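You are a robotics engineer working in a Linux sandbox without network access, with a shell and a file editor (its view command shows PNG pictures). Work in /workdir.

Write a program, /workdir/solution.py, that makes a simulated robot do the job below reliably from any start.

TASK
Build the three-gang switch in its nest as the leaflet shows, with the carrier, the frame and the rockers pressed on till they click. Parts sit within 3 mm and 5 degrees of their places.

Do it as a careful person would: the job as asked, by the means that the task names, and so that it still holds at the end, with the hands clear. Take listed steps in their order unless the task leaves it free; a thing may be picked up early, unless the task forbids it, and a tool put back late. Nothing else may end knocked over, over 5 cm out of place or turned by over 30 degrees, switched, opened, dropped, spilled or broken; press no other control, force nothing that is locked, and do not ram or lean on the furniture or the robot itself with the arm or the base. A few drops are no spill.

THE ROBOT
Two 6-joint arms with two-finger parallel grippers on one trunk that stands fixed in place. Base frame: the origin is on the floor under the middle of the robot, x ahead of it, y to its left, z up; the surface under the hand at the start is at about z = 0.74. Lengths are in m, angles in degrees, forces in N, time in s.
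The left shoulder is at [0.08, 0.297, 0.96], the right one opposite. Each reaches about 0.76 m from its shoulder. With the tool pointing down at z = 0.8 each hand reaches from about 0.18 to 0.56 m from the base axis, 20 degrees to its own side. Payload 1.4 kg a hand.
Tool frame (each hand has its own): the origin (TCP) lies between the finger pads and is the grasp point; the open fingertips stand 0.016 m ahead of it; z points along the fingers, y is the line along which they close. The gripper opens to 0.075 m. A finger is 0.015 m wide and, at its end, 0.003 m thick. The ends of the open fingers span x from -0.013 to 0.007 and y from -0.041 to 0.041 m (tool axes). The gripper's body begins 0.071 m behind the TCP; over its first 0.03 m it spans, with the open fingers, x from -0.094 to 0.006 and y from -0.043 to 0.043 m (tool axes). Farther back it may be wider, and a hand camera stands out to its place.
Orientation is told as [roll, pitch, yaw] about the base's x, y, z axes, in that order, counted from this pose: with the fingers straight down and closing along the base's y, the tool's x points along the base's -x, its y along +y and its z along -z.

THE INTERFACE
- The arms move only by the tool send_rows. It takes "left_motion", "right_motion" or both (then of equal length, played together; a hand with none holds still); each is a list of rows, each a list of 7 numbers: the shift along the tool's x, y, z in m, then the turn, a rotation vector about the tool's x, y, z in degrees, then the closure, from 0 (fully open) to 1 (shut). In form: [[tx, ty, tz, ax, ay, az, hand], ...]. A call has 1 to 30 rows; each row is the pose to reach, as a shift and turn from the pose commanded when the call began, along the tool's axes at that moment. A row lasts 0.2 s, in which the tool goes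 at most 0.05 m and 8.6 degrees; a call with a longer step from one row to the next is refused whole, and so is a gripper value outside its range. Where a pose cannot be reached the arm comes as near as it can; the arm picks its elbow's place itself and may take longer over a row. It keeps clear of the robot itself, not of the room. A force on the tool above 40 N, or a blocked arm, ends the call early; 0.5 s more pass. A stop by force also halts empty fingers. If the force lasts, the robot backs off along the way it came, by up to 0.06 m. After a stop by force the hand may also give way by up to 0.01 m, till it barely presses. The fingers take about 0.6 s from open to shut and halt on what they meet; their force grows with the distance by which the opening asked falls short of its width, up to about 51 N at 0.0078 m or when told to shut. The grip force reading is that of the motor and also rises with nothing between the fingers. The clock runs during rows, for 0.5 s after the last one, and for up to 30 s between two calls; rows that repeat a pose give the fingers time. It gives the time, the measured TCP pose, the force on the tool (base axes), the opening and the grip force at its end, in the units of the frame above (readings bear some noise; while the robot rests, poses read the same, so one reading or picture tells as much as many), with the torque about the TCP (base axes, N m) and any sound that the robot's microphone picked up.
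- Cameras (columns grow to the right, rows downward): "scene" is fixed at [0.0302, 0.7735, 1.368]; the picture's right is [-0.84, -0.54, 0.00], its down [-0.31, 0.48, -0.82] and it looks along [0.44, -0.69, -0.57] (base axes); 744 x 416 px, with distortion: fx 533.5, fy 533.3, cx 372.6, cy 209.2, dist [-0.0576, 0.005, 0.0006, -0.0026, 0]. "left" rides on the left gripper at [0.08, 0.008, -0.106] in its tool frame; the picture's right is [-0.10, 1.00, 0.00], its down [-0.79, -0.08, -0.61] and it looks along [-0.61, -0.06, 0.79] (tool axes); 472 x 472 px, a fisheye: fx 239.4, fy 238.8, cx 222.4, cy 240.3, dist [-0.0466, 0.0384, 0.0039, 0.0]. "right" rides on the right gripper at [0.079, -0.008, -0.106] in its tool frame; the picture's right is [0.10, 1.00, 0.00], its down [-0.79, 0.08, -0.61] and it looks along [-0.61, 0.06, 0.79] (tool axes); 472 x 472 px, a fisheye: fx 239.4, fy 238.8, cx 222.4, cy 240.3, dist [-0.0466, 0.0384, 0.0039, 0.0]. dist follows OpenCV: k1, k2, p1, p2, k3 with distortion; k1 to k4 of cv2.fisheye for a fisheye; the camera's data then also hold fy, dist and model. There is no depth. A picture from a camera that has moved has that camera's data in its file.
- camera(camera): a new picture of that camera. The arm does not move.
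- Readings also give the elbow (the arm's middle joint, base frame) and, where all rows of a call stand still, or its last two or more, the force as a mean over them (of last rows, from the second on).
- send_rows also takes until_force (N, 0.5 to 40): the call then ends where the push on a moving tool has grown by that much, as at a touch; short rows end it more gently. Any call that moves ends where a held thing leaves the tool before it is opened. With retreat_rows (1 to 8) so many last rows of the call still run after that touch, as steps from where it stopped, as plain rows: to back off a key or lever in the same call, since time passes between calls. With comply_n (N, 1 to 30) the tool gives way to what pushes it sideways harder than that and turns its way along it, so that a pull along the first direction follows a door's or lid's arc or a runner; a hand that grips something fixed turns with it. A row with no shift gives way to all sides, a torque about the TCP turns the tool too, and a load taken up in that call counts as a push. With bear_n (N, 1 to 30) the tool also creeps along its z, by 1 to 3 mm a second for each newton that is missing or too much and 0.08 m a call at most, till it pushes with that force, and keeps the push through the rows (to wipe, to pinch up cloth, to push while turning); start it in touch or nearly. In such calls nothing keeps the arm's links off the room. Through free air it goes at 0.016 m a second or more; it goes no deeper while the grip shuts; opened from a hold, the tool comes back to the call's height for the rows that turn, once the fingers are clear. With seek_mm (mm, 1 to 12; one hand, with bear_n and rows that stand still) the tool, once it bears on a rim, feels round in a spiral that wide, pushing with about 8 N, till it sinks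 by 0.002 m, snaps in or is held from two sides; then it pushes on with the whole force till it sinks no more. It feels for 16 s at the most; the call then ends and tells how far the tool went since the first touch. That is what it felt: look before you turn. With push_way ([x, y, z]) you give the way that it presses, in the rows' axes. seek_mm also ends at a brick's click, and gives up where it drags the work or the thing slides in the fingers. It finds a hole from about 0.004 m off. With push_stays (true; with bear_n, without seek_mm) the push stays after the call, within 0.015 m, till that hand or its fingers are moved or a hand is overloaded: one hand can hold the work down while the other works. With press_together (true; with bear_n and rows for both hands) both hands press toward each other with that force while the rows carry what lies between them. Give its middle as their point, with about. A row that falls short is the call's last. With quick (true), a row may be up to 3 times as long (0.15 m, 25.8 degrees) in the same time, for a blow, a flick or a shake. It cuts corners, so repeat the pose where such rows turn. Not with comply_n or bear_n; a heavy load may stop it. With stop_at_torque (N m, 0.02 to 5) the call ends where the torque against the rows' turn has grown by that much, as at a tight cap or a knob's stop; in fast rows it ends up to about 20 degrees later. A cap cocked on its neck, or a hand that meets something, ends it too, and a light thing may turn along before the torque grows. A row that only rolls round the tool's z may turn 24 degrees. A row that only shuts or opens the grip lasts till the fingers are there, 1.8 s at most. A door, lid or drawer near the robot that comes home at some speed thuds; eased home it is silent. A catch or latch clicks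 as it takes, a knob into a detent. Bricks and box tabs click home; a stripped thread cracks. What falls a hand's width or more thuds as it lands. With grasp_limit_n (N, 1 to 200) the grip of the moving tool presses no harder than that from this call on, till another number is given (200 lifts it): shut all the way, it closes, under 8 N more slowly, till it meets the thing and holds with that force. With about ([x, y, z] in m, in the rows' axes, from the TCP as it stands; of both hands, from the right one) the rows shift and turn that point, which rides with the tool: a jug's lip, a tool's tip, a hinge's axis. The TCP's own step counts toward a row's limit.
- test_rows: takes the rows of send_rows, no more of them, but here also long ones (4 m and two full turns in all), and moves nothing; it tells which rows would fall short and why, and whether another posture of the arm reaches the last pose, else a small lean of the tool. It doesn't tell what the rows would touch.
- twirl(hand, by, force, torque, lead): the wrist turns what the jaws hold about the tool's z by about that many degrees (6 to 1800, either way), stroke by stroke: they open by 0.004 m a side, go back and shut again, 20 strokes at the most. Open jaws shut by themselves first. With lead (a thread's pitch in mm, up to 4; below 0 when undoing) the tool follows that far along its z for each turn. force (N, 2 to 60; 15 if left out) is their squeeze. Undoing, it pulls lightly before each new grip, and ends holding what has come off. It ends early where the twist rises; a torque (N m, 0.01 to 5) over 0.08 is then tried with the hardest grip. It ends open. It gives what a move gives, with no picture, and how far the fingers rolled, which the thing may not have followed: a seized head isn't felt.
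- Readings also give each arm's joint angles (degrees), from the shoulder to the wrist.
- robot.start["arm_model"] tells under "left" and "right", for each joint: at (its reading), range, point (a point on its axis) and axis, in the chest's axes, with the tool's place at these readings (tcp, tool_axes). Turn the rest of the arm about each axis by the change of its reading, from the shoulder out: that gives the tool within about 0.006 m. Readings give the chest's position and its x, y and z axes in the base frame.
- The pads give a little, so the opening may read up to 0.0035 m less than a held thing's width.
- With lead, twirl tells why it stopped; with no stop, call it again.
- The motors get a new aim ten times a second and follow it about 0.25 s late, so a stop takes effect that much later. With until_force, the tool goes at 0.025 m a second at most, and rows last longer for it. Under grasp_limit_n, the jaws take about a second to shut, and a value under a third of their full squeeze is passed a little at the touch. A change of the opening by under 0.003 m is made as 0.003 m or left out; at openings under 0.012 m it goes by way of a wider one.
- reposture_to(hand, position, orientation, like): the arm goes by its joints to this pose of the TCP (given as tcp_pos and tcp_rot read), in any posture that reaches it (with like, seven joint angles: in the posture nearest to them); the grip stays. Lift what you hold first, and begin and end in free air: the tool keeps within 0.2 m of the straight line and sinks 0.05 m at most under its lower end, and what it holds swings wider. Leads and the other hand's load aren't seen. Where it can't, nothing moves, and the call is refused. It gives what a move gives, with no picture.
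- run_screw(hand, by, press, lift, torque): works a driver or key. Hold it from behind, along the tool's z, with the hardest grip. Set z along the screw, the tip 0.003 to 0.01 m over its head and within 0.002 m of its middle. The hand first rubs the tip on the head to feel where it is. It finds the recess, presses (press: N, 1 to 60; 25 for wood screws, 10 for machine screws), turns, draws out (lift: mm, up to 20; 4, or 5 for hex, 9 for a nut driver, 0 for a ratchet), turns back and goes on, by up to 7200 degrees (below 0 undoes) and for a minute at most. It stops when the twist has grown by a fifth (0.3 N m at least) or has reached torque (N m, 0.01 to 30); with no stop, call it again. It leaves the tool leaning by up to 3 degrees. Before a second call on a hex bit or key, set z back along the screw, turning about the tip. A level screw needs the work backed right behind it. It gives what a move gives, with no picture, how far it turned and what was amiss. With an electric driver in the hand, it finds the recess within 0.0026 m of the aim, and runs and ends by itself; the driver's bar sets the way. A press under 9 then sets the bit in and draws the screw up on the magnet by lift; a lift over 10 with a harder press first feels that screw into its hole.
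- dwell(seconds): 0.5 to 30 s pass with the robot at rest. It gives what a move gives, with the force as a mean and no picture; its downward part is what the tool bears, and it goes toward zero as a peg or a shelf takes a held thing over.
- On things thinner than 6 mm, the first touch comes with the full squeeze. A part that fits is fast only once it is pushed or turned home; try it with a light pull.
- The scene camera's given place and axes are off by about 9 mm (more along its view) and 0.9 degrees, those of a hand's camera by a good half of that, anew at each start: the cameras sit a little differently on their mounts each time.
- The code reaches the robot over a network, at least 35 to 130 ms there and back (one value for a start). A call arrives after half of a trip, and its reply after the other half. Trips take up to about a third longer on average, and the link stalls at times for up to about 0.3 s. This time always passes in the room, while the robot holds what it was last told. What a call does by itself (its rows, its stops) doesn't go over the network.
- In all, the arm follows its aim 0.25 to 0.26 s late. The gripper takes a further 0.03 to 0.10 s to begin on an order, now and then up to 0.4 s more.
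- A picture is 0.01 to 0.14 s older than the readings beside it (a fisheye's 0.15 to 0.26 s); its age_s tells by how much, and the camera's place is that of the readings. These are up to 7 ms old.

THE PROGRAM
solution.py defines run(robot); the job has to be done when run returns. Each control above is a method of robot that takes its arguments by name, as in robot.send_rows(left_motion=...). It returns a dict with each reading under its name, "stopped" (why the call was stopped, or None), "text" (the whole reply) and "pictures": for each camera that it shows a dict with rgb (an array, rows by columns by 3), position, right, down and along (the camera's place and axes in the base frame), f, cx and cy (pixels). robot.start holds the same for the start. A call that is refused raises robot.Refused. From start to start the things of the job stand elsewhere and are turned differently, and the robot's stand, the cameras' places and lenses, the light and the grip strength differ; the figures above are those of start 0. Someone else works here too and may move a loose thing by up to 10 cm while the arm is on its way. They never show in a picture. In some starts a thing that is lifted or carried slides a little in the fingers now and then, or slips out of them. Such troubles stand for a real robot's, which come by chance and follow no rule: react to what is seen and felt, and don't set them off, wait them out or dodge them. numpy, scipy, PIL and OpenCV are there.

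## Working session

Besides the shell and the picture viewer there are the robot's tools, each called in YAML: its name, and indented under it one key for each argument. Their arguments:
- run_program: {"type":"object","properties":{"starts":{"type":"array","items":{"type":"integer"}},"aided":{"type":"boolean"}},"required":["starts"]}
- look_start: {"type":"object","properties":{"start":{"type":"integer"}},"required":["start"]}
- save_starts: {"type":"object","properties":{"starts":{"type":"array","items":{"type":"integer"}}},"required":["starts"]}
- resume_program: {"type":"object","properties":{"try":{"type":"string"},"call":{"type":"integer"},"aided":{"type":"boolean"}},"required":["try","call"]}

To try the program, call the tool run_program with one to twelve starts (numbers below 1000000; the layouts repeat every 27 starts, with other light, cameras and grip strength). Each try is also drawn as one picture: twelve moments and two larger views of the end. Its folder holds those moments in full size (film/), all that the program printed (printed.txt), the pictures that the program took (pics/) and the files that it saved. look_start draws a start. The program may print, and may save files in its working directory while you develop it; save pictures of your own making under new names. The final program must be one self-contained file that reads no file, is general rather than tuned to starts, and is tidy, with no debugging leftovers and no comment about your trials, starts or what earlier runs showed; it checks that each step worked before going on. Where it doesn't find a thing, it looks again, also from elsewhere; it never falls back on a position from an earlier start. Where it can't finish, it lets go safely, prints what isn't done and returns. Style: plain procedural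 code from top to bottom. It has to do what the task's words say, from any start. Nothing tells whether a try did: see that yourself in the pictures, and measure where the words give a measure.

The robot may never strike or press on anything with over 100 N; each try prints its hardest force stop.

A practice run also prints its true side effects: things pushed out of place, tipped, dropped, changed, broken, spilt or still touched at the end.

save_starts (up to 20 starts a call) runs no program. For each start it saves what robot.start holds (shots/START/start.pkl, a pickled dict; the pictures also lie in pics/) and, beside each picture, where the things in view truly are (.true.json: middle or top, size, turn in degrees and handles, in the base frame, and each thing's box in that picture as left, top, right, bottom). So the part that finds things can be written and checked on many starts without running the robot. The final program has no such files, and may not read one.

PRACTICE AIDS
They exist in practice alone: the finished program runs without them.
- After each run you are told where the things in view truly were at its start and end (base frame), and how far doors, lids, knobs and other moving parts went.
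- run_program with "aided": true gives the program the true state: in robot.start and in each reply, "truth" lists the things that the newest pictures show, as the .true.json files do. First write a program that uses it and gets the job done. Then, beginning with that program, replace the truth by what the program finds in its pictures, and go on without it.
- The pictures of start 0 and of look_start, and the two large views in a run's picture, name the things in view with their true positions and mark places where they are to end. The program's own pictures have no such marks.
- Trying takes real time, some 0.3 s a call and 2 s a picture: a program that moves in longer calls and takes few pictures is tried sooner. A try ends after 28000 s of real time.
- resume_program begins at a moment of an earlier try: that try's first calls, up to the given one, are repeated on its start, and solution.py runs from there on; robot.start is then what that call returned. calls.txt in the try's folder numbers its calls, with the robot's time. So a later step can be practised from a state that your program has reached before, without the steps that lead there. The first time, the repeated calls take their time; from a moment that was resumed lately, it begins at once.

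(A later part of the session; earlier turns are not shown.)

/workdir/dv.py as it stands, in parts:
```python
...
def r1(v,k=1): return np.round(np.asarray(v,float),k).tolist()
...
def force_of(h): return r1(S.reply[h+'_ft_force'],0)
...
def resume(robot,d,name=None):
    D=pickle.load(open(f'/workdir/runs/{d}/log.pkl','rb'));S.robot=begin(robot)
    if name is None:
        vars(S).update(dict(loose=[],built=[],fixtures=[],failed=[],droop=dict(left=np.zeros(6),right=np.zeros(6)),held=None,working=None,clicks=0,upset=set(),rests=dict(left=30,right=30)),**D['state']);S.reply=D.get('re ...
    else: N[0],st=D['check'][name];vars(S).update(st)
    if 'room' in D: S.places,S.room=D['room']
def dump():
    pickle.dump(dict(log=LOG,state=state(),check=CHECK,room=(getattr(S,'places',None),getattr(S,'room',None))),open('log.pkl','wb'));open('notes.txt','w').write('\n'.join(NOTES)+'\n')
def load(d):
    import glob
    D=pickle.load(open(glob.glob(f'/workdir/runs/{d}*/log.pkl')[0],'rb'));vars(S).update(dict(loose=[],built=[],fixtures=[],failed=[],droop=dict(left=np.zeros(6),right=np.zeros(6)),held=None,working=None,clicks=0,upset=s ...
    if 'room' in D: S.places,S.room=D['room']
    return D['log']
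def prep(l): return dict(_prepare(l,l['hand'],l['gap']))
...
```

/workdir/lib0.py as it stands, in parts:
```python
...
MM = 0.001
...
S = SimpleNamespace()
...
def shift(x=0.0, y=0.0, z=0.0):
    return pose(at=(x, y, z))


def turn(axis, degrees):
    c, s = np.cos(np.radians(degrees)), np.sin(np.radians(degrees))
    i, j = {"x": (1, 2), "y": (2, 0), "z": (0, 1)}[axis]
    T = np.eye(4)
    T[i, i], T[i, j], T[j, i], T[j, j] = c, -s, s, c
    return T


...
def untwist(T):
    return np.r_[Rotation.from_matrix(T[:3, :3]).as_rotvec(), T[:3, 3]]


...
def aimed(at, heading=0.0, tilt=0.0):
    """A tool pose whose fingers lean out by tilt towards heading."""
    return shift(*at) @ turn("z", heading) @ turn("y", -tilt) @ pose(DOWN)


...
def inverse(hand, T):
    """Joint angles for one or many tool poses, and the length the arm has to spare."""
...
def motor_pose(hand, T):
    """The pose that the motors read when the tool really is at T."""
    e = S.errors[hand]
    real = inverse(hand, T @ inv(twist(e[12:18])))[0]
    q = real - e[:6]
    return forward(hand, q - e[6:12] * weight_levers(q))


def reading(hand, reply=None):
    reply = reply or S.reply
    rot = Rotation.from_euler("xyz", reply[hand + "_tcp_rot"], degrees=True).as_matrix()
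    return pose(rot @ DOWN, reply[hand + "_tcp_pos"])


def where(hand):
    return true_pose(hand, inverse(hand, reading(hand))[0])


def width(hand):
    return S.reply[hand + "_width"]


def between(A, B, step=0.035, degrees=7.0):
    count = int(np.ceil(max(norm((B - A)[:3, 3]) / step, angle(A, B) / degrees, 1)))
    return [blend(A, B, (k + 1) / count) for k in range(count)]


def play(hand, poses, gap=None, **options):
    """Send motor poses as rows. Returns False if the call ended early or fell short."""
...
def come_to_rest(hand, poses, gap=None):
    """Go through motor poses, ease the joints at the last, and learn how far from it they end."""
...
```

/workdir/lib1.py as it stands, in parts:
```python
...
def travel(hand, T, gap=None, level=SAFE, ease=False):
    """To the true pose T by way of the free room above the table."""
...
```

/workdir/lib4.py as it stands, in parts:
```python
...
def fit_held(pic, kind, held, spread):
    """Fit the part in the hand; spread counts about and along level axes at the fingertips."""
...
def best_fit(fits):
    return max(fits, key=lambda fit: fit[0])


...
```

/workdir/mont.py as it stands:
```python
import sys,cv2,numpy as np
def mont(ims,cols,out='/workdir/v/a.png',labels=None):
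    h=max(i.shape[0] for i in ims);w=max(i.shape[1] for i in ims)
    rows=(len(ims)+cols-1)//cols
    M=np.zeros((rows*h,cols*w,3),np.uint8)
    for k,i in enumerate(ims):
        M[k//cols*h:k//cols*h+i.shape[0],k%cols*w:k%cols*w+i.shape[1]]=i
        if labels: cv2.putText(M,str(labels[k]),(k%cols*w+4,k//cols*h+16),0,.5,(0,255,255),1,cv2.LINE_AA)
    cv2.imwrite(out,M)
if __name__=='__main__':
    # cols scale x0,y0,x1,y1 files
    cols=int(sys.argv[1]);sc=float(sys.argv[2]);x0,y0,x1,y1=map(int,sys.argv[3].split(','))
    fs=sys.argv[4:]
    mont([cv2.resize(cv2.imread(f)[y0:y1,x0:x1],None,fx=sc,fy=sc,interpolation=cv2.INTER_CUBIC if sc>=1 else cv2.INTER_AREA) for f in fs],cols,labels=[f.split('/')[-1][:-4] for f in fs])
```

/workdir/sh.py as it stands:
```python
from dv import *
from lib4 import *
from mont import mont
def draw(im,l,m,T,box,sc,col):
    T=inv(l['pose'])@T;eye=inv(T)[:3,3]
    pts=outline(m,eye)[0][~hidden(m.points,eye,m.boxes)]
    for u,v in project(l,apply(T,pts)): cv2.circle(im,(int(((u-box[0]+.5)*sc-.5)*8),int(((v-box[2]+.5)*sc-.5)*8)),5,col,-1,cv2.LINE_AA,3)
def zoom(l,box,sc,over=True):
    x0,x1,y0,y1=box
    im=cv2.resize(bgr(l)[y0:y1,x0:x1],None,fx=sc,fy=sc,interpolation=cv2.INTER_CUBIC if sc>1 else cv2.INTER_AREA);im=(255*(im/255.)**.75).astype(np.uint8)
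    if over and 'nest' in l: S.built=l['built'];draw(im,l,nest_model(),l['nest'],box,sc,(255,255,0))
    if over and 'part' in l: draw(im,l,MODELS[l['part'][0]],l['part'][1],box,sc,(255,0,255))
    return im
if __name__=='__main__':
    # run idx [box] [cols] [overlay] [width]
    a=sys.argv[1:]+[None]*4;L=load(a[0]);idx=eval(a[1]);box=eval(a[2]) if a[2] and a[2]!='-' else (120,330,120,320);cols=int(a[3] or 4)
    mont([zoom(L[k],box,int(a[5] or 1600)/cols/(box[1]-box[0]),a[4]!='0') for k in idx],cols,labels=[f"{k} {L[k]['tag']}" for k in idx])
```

View /workdir/v/a.png

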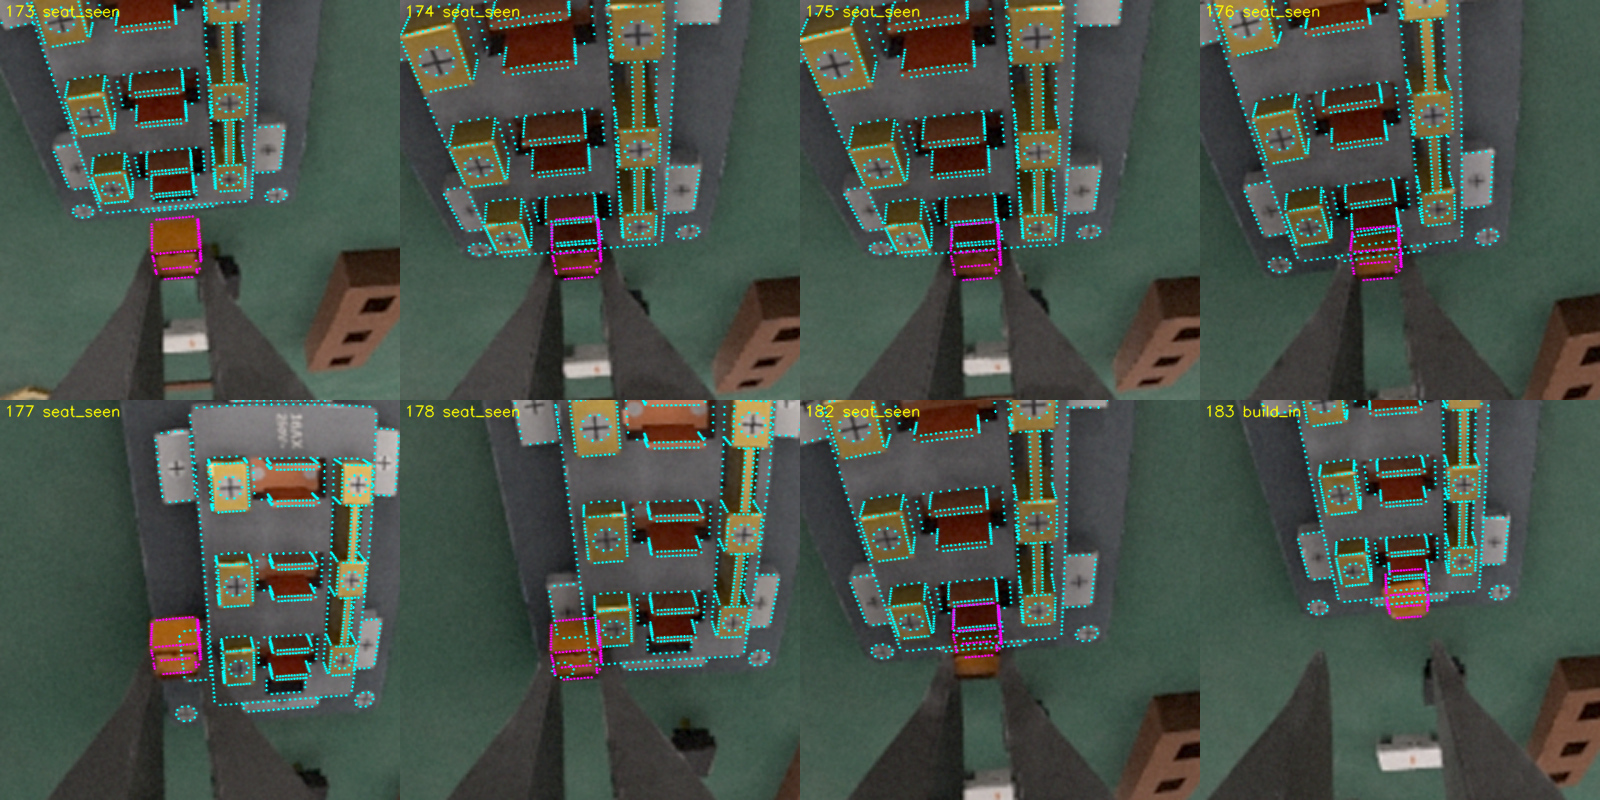

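```bash
cd /workdir && cat > t21.py <<'E'
from dv import *
from lib5 import *
def hovers(r):
    L=load(r)
    for k,l in enumerate(L):
        if any(n.startswith('shut') for n in l.get('notes',[])) and L[k+1]['tag'] in('seat_seen','lay_down'):
            kind,T=l['part'];p=prep(l);p['pose']=l['pose']
            yield k,kind,inv(l['pose']@inv(S.mount[l['hand']]))@T,p,prep(L[k+1])
if __name__=='__main__':
  for r in sys.argv[1:]:
    for k,kind,held,a,b in hovers(r):
        s0=fit_held(a,kind,held,(.1,.1,.1,.2,.2,.2))[0];s1,h1=fit_held(b,kind,held,(.1,.1,.1,.2,.2,.2))
        s2,h2=fit_held(b,kind,held,(.1,.1,.1,.2,.3,3))
        moved=[shift(*TIP)@shift(z=sl*MM)@turn('y',p)@shift(*-TIP)@held for sl,p in itertools.product((-3,0,3,6),(-8,0,8))]
        s3,h3=best_fit(fit_held(b,kind,T,(.2,4,.2,.7,.4,1.5)) for T in moved)
        f=lambda h:untwist(inv(shift(*TIP))@h@inv(held)@shift(*TIP))
        print(k,kind,'%.2f %.2f | %.2f z%.1f | %.2f z%.1f p%.0f'%(s0,s1,s2,f(h2)[5]/MM,s3,f(h3)[5]/MM,np.degrees(f(h3)[1])))
E
python t21.py 030_start81 030_start82 | paste - - | column -t -s$'\t'
```

```text
bash: column: command not found
```

```bash
cd /workdir && python t21.py 030_start81 030_start82 | paste - - 
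```

```text
38 bar 0.69 0.71 | 0.71 z0.2 | 0.73 z0.1 p-2	54 bar 0.72 0.71 | 0.71 z0.0 | 0.72 z1.4 p-0
61 contact 0.71 0.70 | 0.71 z-0.1 | 0.71 z0.2 p0	71 contact 0.76 0.69 | 0.70 z0.5 | 0.72 z2.3 p-1
85 contact 0.74 0.67 | 0.69 z-0.3 | 0.69 z-0.1 p-0	103 contact 0.68 0.58 | 0.59 z-0.4 | 0.64 z1.7 p-6
130 terminal 0.61 0.64 | 0.63 z-0.9 | 0.68 z-2.8 p4	146 terminal 0.70 0.72 | 0.74 z-0.7 | 0.75 z-0.6 p-1
152 terminal 0.74 0.73 | 0.74 z0.4 | 0.74 z0.2 p1	158 terminal 0.72 0.67 | 0.67 z-0.4 | 0.71 z2.3 p10
164 lamp 0.72 0.72 | 0.74 z-0.3 | 0.76 z-0.7 p-7	168 lamp 0.74 0.72 | 0.73 z0.0 | 0.80 z-1.9 p-7
176 carrier 0.86 0.87 | 0.87 z0.3 | 0.87 z0.5 p0	182 toggle 0.59 0.60 | 0.60 z-0.3 | 0.62 z-0.5 p3
188 toggle 0.51 0.61 | 0.62 z0.5 | 0.69 z1.7 p4	194 toggle 0.54 0.60 | 0.62 z-0.5 | 0.63 z-0.6 p2
198 toggle 0.59 0.60 | 0.60 z-0.1 | 0.63 z3.7 p-16	214 toggle 0.63 0.63 | 0.64 z-0.1 | 0.68 z-1.6 p-2
230 toggle 0.53 0.58 | 0.60 z0.6 | 0.68 z0.7 p-4	261 toggle 0.66 0.57 | 0.70 z6.5 | 0.76 z-0.0 p8
265 toggle 0.78 0.83 | 0.84 z-0.2 | 0.83 z-1.8 p-1	269 toggle 0.67 0.65 | 0.65 z0.3 | 0.69 z-1.4 p-1
279 frame 0.75 0.74 | 0.74 z0.1 | 0.74 z0.2 p0	285 rocker 0.84 0.81 | 0.82 z-0.2 | 0.82 z-0.4 p-0
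293 rocker 0.77 0.73 | 0.73 z-0.3 | 0.76 z0.2 p1	299 rocker 0.68 0.75 | 0.76 z-0.3 | 0.80 z6.7 p11
303 rocker 0.80 0.76 | 0.80 z1.8 | 0.80 z2.5 p-0	38 bar 0.72 0.69 | 0.69 z0.6 | 0.69 z0.4 p-0
44 contact 0.67 0.59 | 0.60 z0.1 | 0.64 z0.2 p-5	60 contact 0.71 0.71 | 0.74 z0.5 | 0.77 z0.6 p-3
66 contact 0.73 0.75 | 0.76 z0.6 | 0.77 z1.9 p-1	72 contact 0.68 0.69 | 0.70 z0.7 | 0.71 z2.3 p-1
78 terminal 0.62 0.60 | 0.60 z0.0 | 0.78 z5.6 p16	82 terminal 0.57 0.57 | 0.69 z-3.5 | 0.66 z-3.2 p-1
86 terminal 0.50 0.48 | 0.49 z0.0 | 0.65 z2.9 p11	102 terminal 0.77 0.57 | 0.58 z-0.1 | 0.68 z3.6 p4
106 terminal 0.55 0.64 | 0.67 z0.7 | 0.68 z0.5 p3	112 terminal 0.62 0.63 | 0.65 z0.5 | 0.67 z0.3 p4
118 terminal 0.74 0.63 | 0.62 z0.7 | 0.70 z2.4 p8	124 lamp 0.56 0.65 | 0.66 z0.1 | 0.69 z-2.2 p-6
140 lamp 0.67 0.59 | 0.65 z-0.8 | 0.65 z-0.4 p-2	156 lamp 0.60 0.61 | 0.61 z0.0 | 0.69 z-2.2 p7
172 lamp 0.70 0.71 | 0.71 z-0.1 | 0.74 z-2.3 p-6	
```

```bash
cd /workdir && grep -v "offer\|mount\|nest\|held 0" runs/030_start82/notes.txt | cut -c1-130 | sed -n '/terminal/,$p' | head -50; python sh.py 030_start82 "[77,78,79,81,82,83,85,86,87,101,102,103]" "(175,275,165,265)" 6 0 1800
```

```text
208/76 close terminal 0.79 [0.656, 0.188] [-1.8 0.3 0.1|0.1 0.0 -7.9]
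208/76 PLAN terminal 0 5.1 l sk0 way 180 tilt 36 tip [-3.0, 0.0, 10.5] -> [0.4, 0.06] -165 up 1.0
210/77 pre 0.78 0.84 [-0.7 1.5 0.1|0.2 0.0 -1.1]
218/77 off [-1.2, -0.0, -3.4] jump [-0.0, -0.1, -0.1] w -0.8
219/78 shut 0.61 [1.5 -0.2 -1.7|-0.0 0.0 -0.0]
== held terminal0 call 220 t 510
224/79 laid [0.4 1.5 -1.1|0.3 -0.3 -0.3]
229/80 close terminal 0.71 [0.4, 0.058] [-1.5 -0.0 17.9|-7.7 -179.7 -0.2]
229/80 PLAN terminal 0 21.6 l sk0 way 90 tilt -126 tip [-0.0, -2.3, 9.0] -> [0.36, 0.15] -30 up 0.0
232/81 pre 0.79 0.82 [-2.1 -1.0 -0.4|-0.0 -0.1 0.8]
237/81 off [-0.7, 0.1, -0.6] jump [0.1, 0.4, -0.1] w -1.1
238/82 shut 0.61 [1.6 -0.1 -2.7|-0.0 0.0 -0.0]
== held terminal0 call 239 t 564
243/83 laid [3.3 -10.3 -0.7|1.3 0.9 -0.6]
248/84 close terminal 0.52 [0.363, 0.158] [-0.4 5.1 15.0|6.3 124.5 -124.4]
248/84 PLAN terminal 0 2.6 l sk0 way -90 tilt 12 tip [0.0, 2.3, 10.5] 
251/85 pre 0.58 0.44 [0.4 4.7 -0.1|-0.0 -0.1 -7.7]
254/85 off [-0.4, 0.6, -0.7] jump [-0.7, 0.4, 0.1] w -1.5
255/86 shut 0.52 [3.7 0.1 -0.7|-0.0 -0.0 -0.0]
== held terminal0 call 256 t 606
259/87 miss [-0.9 0.8 19.2|11.0 -0.1 0.2]
262/88 miss [-7.1 -2.4 14.1|-0.7 1.3 -0.6]
264/89 miss [0.7 1.1 7.4|-0.0 1.2 -0.5]
266/90 miss [0.6 1.0 7.5|0.2 0.8 -0.5]
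269/91 miss [0.6 4.8 23.6|10.3 0.0 -0.0]
272/92 miss [-6.7 2.5 12.2|-0.0 0.5 -1.1]
274/93 miss [-0.5 -0.7 11.3|0.4 0.6 -1.2]
276/94 miss [-0.9 -2.6 11.0|0.0 1.3 -1.2]
279/95 miss [0.2 0.2 23.0|0.3 -0.0 -0.1]
282/96 miss [-5.0 4.1 11.2|0.5 0.3 -1.1]
284/97 miss [0.9 1.4 8.2|0.8 -0.1 -1.0]
286/98 miss [1.1 3.1 7.5|1.4 -0.2 -1.2]
291/99 laid [1.3 -0.7 1.6|-0.2 -0.2 -0.1]
296/100 close terminal 0.77 [0.401, 0.02] [-0.8 -18.3 5.0|-90.1 -0.3 0.1]
296/100 PLAN terminal 0 10.2 l sk0 way -90 tilt -36 tip [-0.0, -4.7, 7.5] -> [0.36, 0.1] 165 up 1.0
299/101 pre 0.86 0.78 [0.3 -0.2 1.7|-0.1 0.4 0.1]
303/101 off [-0.9, -0.1, -0.9] jump [0.1, 0.0, 0.1] w -1.1
304/102 shut 0.78 [0.1 0.0 -0.0|-0.0 0.1 0.0]
== held terminal0 call 305 t 743
309/103 laid [-0.0 -2.2 -1.7|-0.5 0.3 0.1]
314/104 close terminal 0.74 [0.361, 0.102] [-0.2 -2.0 -0.1|0.1 0.1 -2.4]
314/104 PLAN terminal 0 2.6 l sk0 way 90 tilt 12 tip [-0.0, -2.3, 10.5] 
317/105 pre 0.84 0.71 [-0.4 -1.5 0.1|0.0 -0.1 1.6]
321/105 off [-0.1, -0.6, -0.4] jump [-0.1, 0.2, 0.1] w -1.1
322/106 shut 0.57 [-1.0 0.0 -0.0|0.0 0.0 0.0]
== held terminal0 call 323 t 789
326/107 miss [-0.1 1.4 26.9|0.4 -0.1 0.6]
329/108 miss [-0.8 -0.4 2.9|-0.1 -0.6 -0.5]
333/109 after [0.87, 0.86, 0.72, 0.39, 0.41, 0.49, 0.42] 0.60 [-0.4 0.2 -0.2|-0.1 -0.6 -0.2]
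333/109 RESULT terminal 0 -0.2 0
```

View /workdir/v/a.png

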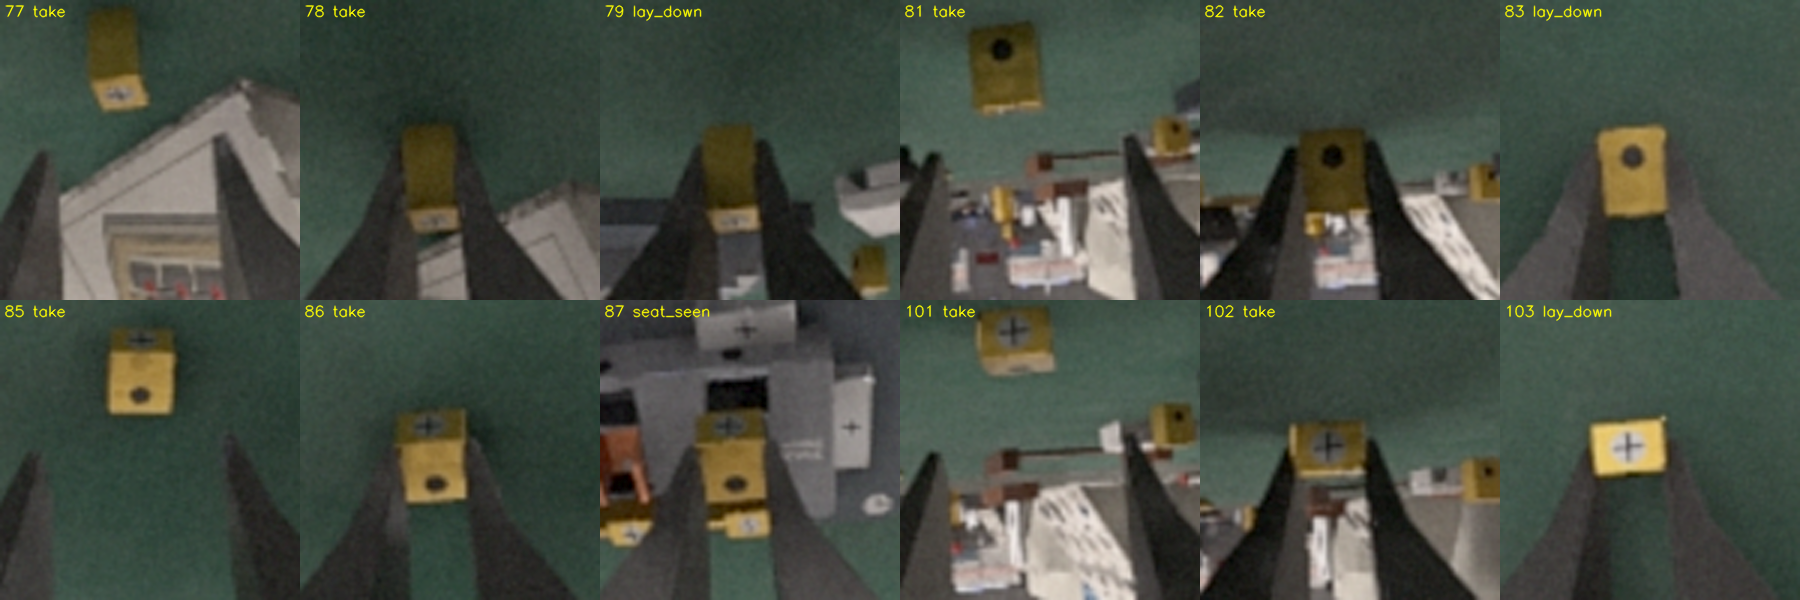

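```bash
cd /workdir; cat > solution.py <<'E'
import sys;sys.path.insert(0,'/workdir')
from dv import *
from lib5 import *
def run(robot):
  try:
    resume(robot,'030_start81','ready');S.reply=robot.start;h='left';S.gap[h]=width(h)-.0005;S.command[h]=reading(h)
    T0=where(h)
    def st(t): print(t,r1((where(h)-T0)[:3,3]/MM),'w %.1f'%(width(h)/MM),force_of(h),r1(np.degrees(inverse(h,reading(h))[0]),2))
    st('start')
    for k in range(3): play(h,[S.command[h]]*1);st('still')
    play(h,[S.command[h]]*8);st('still')
    for g in (20,0):
        play(h,[S.command[h]]*3,g*MM);st(g)
  finally: dump()
E
```

```text
(no output)
```

resume_program:
  try: "030_start81"
  call: 92

```text
start 81: the program ran to its end; ended at 180 s after 6 calls; force stops 0; side effects: gang bar is still touched; picture: runs/031_start81/film.png
truly, at the start (base frame, m): common bar middle [0.653, 0.076, 0.749], turned 15.0 degrees; neon lamp block middle [0.644, 0.028, 0.749], turned 40.0 degrees; screw terminal middle [0.6, 0.144, 0.749], turned -125.0 degrees; seesaw contact middle [0.326, 0.359, 0.749], turned -108.0 degrees; plunger toggle middle [0.542, -0.225, 0.753], turned -173.0 degrees; screw terminal middle [0.53, 0.501, 0.749], turned -2.0 degrees; seesaw contact middle [0.453, 0.32, 0.749], turned 1.0 degrees; plunger toggle middle [0.378, -0.369, 0.753], turned 17.0 degrees; screw terminal middle [0.635, 0.348, 0.749], turned -46.0 degrees; seesaw contact middle [0.545, 0.161, 0.749], turned 6.0 degrees; plunger toggle middle [0.685, -0.1, 0.753], turned 121.0 degrees; toggle carrier middle [0.367, 0.029, 0.749], turned -115.0 degrees; gold frame middle [0.41, -0.134, 0.744], turned 74.0 degrees; white rocker middle [0.677, -0.05, 0.746], turned -100.0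 degrees; white rocker middle [0.612, -0.038, 0.746], turned -159.0 degrees; white rocker middle [0.36, -0.086, 0.746], turned 22.0 degrees
truly, at the end (base frame, m): common bar middle [0.652, 0.078, 0.749], turned 14.0 degrees; neon lamp block middle [0.644, 0.028, 0.749], turned 40.0 degrees; screw terminal middle [0.6, 0.144, 0.749], turned -125.0 degrees; seesaw contact middle [0.326, 0.359, 0.749], turned -108.0 degrees; plunger toggle middle [0.542, -0.225, 0.753], turned -173.0 degrees; screw terminal middle [0.53, 0.501, 0.749], turned -2.0 degrees; seesaw contact middle [0.453, 0.32, 0.749], turned 1.0 degrees; plunger toggle middle [0.378, -0.369, 0.753], turned 17.0 degrees; screw terminal middle [0.635, 0.348, 0.749], turned -46.0 degrees; seesaw contact middle [0.545, 0.161, 0.749], turned 6.0 degrees; plunger toggle middle [0.685, -0.1, 0.753], turned 121.0 degrees; toggle carrier middle [0.367, 0.029, 0.749], turned -115.0 degrees; gold frame middle [0.41, -0.134, 0.744], turned 74.0 degrees; white rocker middle [0.677, -0.05, 0.746], turned -100.0 degrees; white rocker middle [0.612, -0.038, 0.746], turned -159.0 degrees; white rocker middle [0.36, -0.086, 0.746], turned 22.0 degrees
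start [0.0, 0.0, 0.0] w 32.6 [-2.0, 1.0, -0.0] [26.0, 77.42, 30.89, 44.19, 110.39, 36.93]
still [0.1, -0.1, 0.2] w 32.6 [-1.0, 1.0, -0.0] [26.03, 77.3, 31.12, 44.0, 110.46, 36.92]
still [0.1, -0.1, 0.2] w 32.6 [-1.0, 0.0, -0.0] [26.03, 77.3, 31.12, 44.0, 110.46, 36.92]
still [0.1, -0.1, 0.2] w 32.6 [-1.0, 1.0, -0.0] [26.03, 77.3, 31.12, 44.0, 110.46, 36.92]
still [0.1, -0.1, 0.2] w 32.6 [-0.0, 0.0, -0.0] [26.03, 77.3, 31.12, 44.0, 110.46, 36.92]
20 [-2.5, 1.3, -5.9] w 20.4 [-1.0, 1.0, -1.0] [26.01, 77.37, 32.19, 43.5, 110.41, 36.89]
0 [-2.7, 1.3, -5.8] w 8.1 [-2.0, 2.0, 0.0] [26.01, 77.24, 32.42, 43.4, 110.41, 36.9]
```

```bash
cd /workdir && cat > solution.py <<'E'
import sys;sys.path.insert(0,'/workdir')
from dv import *
from lib5 import *
def run(robot):
  try:
    resume(robot,'030_start81','ready');h='left';rng=np.random.default_rng(0)
    for T in [aimed((0.52,0.05,0.80),0,20),aimed((0.64,0.06,0.80),-20,40)]:
        travel(h,T,0.03,ease=True);M=motor_pose(h,T);print('spare',inverse(h,M)[1])
        e=lambda:r1((reading(h)-M)[:3,3][[0,2]]/MM)
        for mode in('plain','ease'):
          for k in range(7 if mode=='ease' else 3):
            play(h,[shift(0,0,.015)@M]*2,0.03);out=[]
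            if mode=='ease': come_to_rest(h,between(S.command[h],M,.008))
            else: play(h,between(S.command[h],M,.008))
            out.append(e())
            for g in(26,30,15,30):
                play(h,[S.command[h]],g*MM);out.append(e())
            print(mode,*out)
  finally: dump()
E
```

```text
(no output)
```

resume_program:
  try: "030_start81"
  call: 82

```text
start 81: the program ran to its end; ended at 309 s after 123 calls; force stops 0; side effects: none; picture: runs/032_start81/film.png
truly, at the start (base frame, m): common bar middle [0.653, 0.076, 0.749], turned 15.0 degrees; neon lamp block middle [0.644, 0.028, 0.749], turned 40.0 degrees; screw terminal middle [0.6, 0.144, 0.749], turned -125.0 degrees; seesaw contact middle [0.326, 0.359, 0.749], turned -108.0 degrees; plunger toggle middle [0.542, -0.225, 0.753], turned -173.0 degrees; screw terminal middle [0.53, 0.501, 0.749], turned -2.0 degrees; seesaw contact middle [0.453, 0.32, 0.749], turned 1.0 degrees; plunger toggle middle [0.378, -0.369, 0.753], turned 17.0 degrees; screw terminal middle [0.635, 0.348, 0.749], turned -46.0 degrees; seesaw contact middle [0.545, 0.161, 0.749], turned 6.0 degrees; plunger toggle middle [0.685, -0.1, 0.753], turned 121.0 degrees; toggle carrier middle [0.367, 0.029, 0.749], turned -115.0 degrees; gold frame middle [0.41, -0.134, 0.744], turned 74.0 degrees; white rocker middle [0.677, -0.05, 0.746], turned -100.0 degrees; white rocker middle [0.612, -0.038, 0.746], turned -159.0 degrees; white rocker middle [0.36, -0.086, 0.746], turned 22.0 degrees
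truly, at the end (base frame, m): common bar middle [0.653, 0.076, 0.749], turned 15.0 degrees; neon lamp block middle [0.644, 0.028, 0.749], turned 40.0 degrees; screw terminal middle [0.6, 0.144, 0.749], turned -125.0 degrees; seesaw contact middle [0.326, 0.359, 0.749], turned -108.0 degrees; plunger toggle middle [0.542, -0.225, 0.753], turned -173.0 degrees; screw terminal middle [0.53, 0.501, 0.749], turned -2.0 degrees; seesaw contact middle [0.453, 0.32, 0.749], turned 1.0 degrees; plunger toggle middle [0.378, -0.369, 0.753], turned 17.0 degrees; seesaw contact middle [0.545, 0.161, 0.749], turned 6.0 degrees; plunger toggle middle [0.685, -0.1, 0.753], turned 121.0 degrees; toggle carrier middle [0.367, 0.029, 0.749], turned -115.0 degrees; gold frame middle [0.41, -0.134, 0.744], turned 74.0 degrees; white rocker middle [0.677, -0.05, 0.746], turned -100.0 degrees; white rocker middle [0.612, -0.038, 0.746], turned -159.0 degrees; white rocker middle [0.36, -0.086, 0.746], turned 22.0 degrees; switch housing middle [0.518, 0.03, 0.757], turned -90.0 degrees
spare 0.03942838206112381
plain [-0.8, -2.0] [-1.1, -1.3] [-0.8, -2.2] [-1.5, -1.4] [-1.0, -2.7]
plain [-0.6, -1.7] [-1.0, -1.9] [-1.2, -1.4] [-1.1, -2.2] [-1.4, -1.2]
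plain [1.4, 3.0] [-1.5, -2.5] [-1.7, -1.8] [-0.6, -1.3] [-1.1, -0.9]
ease [-1.2, -2.2] [-1.2, -2.5] [-1.2, -2.6] [-1.4, -2.8] [-1.5, -2.8]
ease [-1.0, -0.7] [-1.3, -0.0] [-0.4, 0.5] [-0.9, 0.8] [-0.5, -0.2]
ease [-0.4, -0.1] [-0.2, 0.4] [0.1, -1.1] [-0.5, 0.1] [-0.5, -1.1]
ease [0.8, 0.7] [0.7, 0.7] [0.7, 0.7] [0.7, 0.7] [0.7, 0.7]
ease [-0.5, 1.6] [-0.4, 1.8] [-0.4, 1.8] [-0.4, 1.9] [-0.3, 1.9]
ease [-0.1, -0.1] [-0.1, 0.4] [-0.2, 0.4] [0.3, 0.6] [0.2, 0.6]
ease [0.3, 0.8] [0.3, 0.9] [0.4, 0.9] [0.4, 0.9] [0.5, 1.0]
spare 0.02366163339353511
plain [0.9, 1.2] [-0.1, -0.7] [-0.2, -0.8] [-0.2, -0.8] [-0.2, -0.8]
plain [2.0, 5.5] [2.0, 5.4] [2.1, 5.3] [1.6, 4.5] [1.6, 4.4]
plain [1.0, 4.0] [-0.4, -1.2] [-0.3, -0.9] [-0.3, -0.9] [-0.3, -0.9]
ease [1.0, 1.4] [0.8, 1.3] [0.9, 1.3] [0.9, 1.3] [0.9, 1.3]
ease [-1.5, -2.5] [-1.4, -2.5] [-1.4, -2.4] [-1.4, -2.4] [-1.3, -2.3]
ease [-0.2, -1.1] [-0.0, -1.4] [-0.2, -1.7] [-0.2, -1.8] [-0.2, -1.8]
ease [-0.4, -2.1] [-0.5, -2.3] [-0.6, -2.3] [-0.6, -2.3] [-0.6, -2.4]
ease [-0.0, 1.6] [-0.0, 1.9] [0.3, 3.1] [0.9, 4.1] [1.1, 4.3]
ease [0.4, -0.2] [0.9, 1.9] [0.9, 2.0] [0.9, 2.0] [0.9, 2.0]
ease [-0.8, -3.1] [-0.6, -3.3] [-0.5, -3.3] [-0.5, -3.1] [-0.4, -3.1]
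```

```bash
cd /workdir; python sh.py 030_start81 "[181,182,188,198,214,215,216,230,260,261]" "(165,285,130,270)" 5 1 1900; cp v/a.png v/b.png;  python sh.py 030_start81 "[181,182,188,198,214,215,216,230,260,261]" "(165,285,130,270)" 5 0 1900; python -c "
import cv2,numpy as np
cv2.imwrite('v/a.png',np.vstack([cv2.imread('v/a.png'),cv2.imread('v/b.png')]))"
```

```text
(no output)
```

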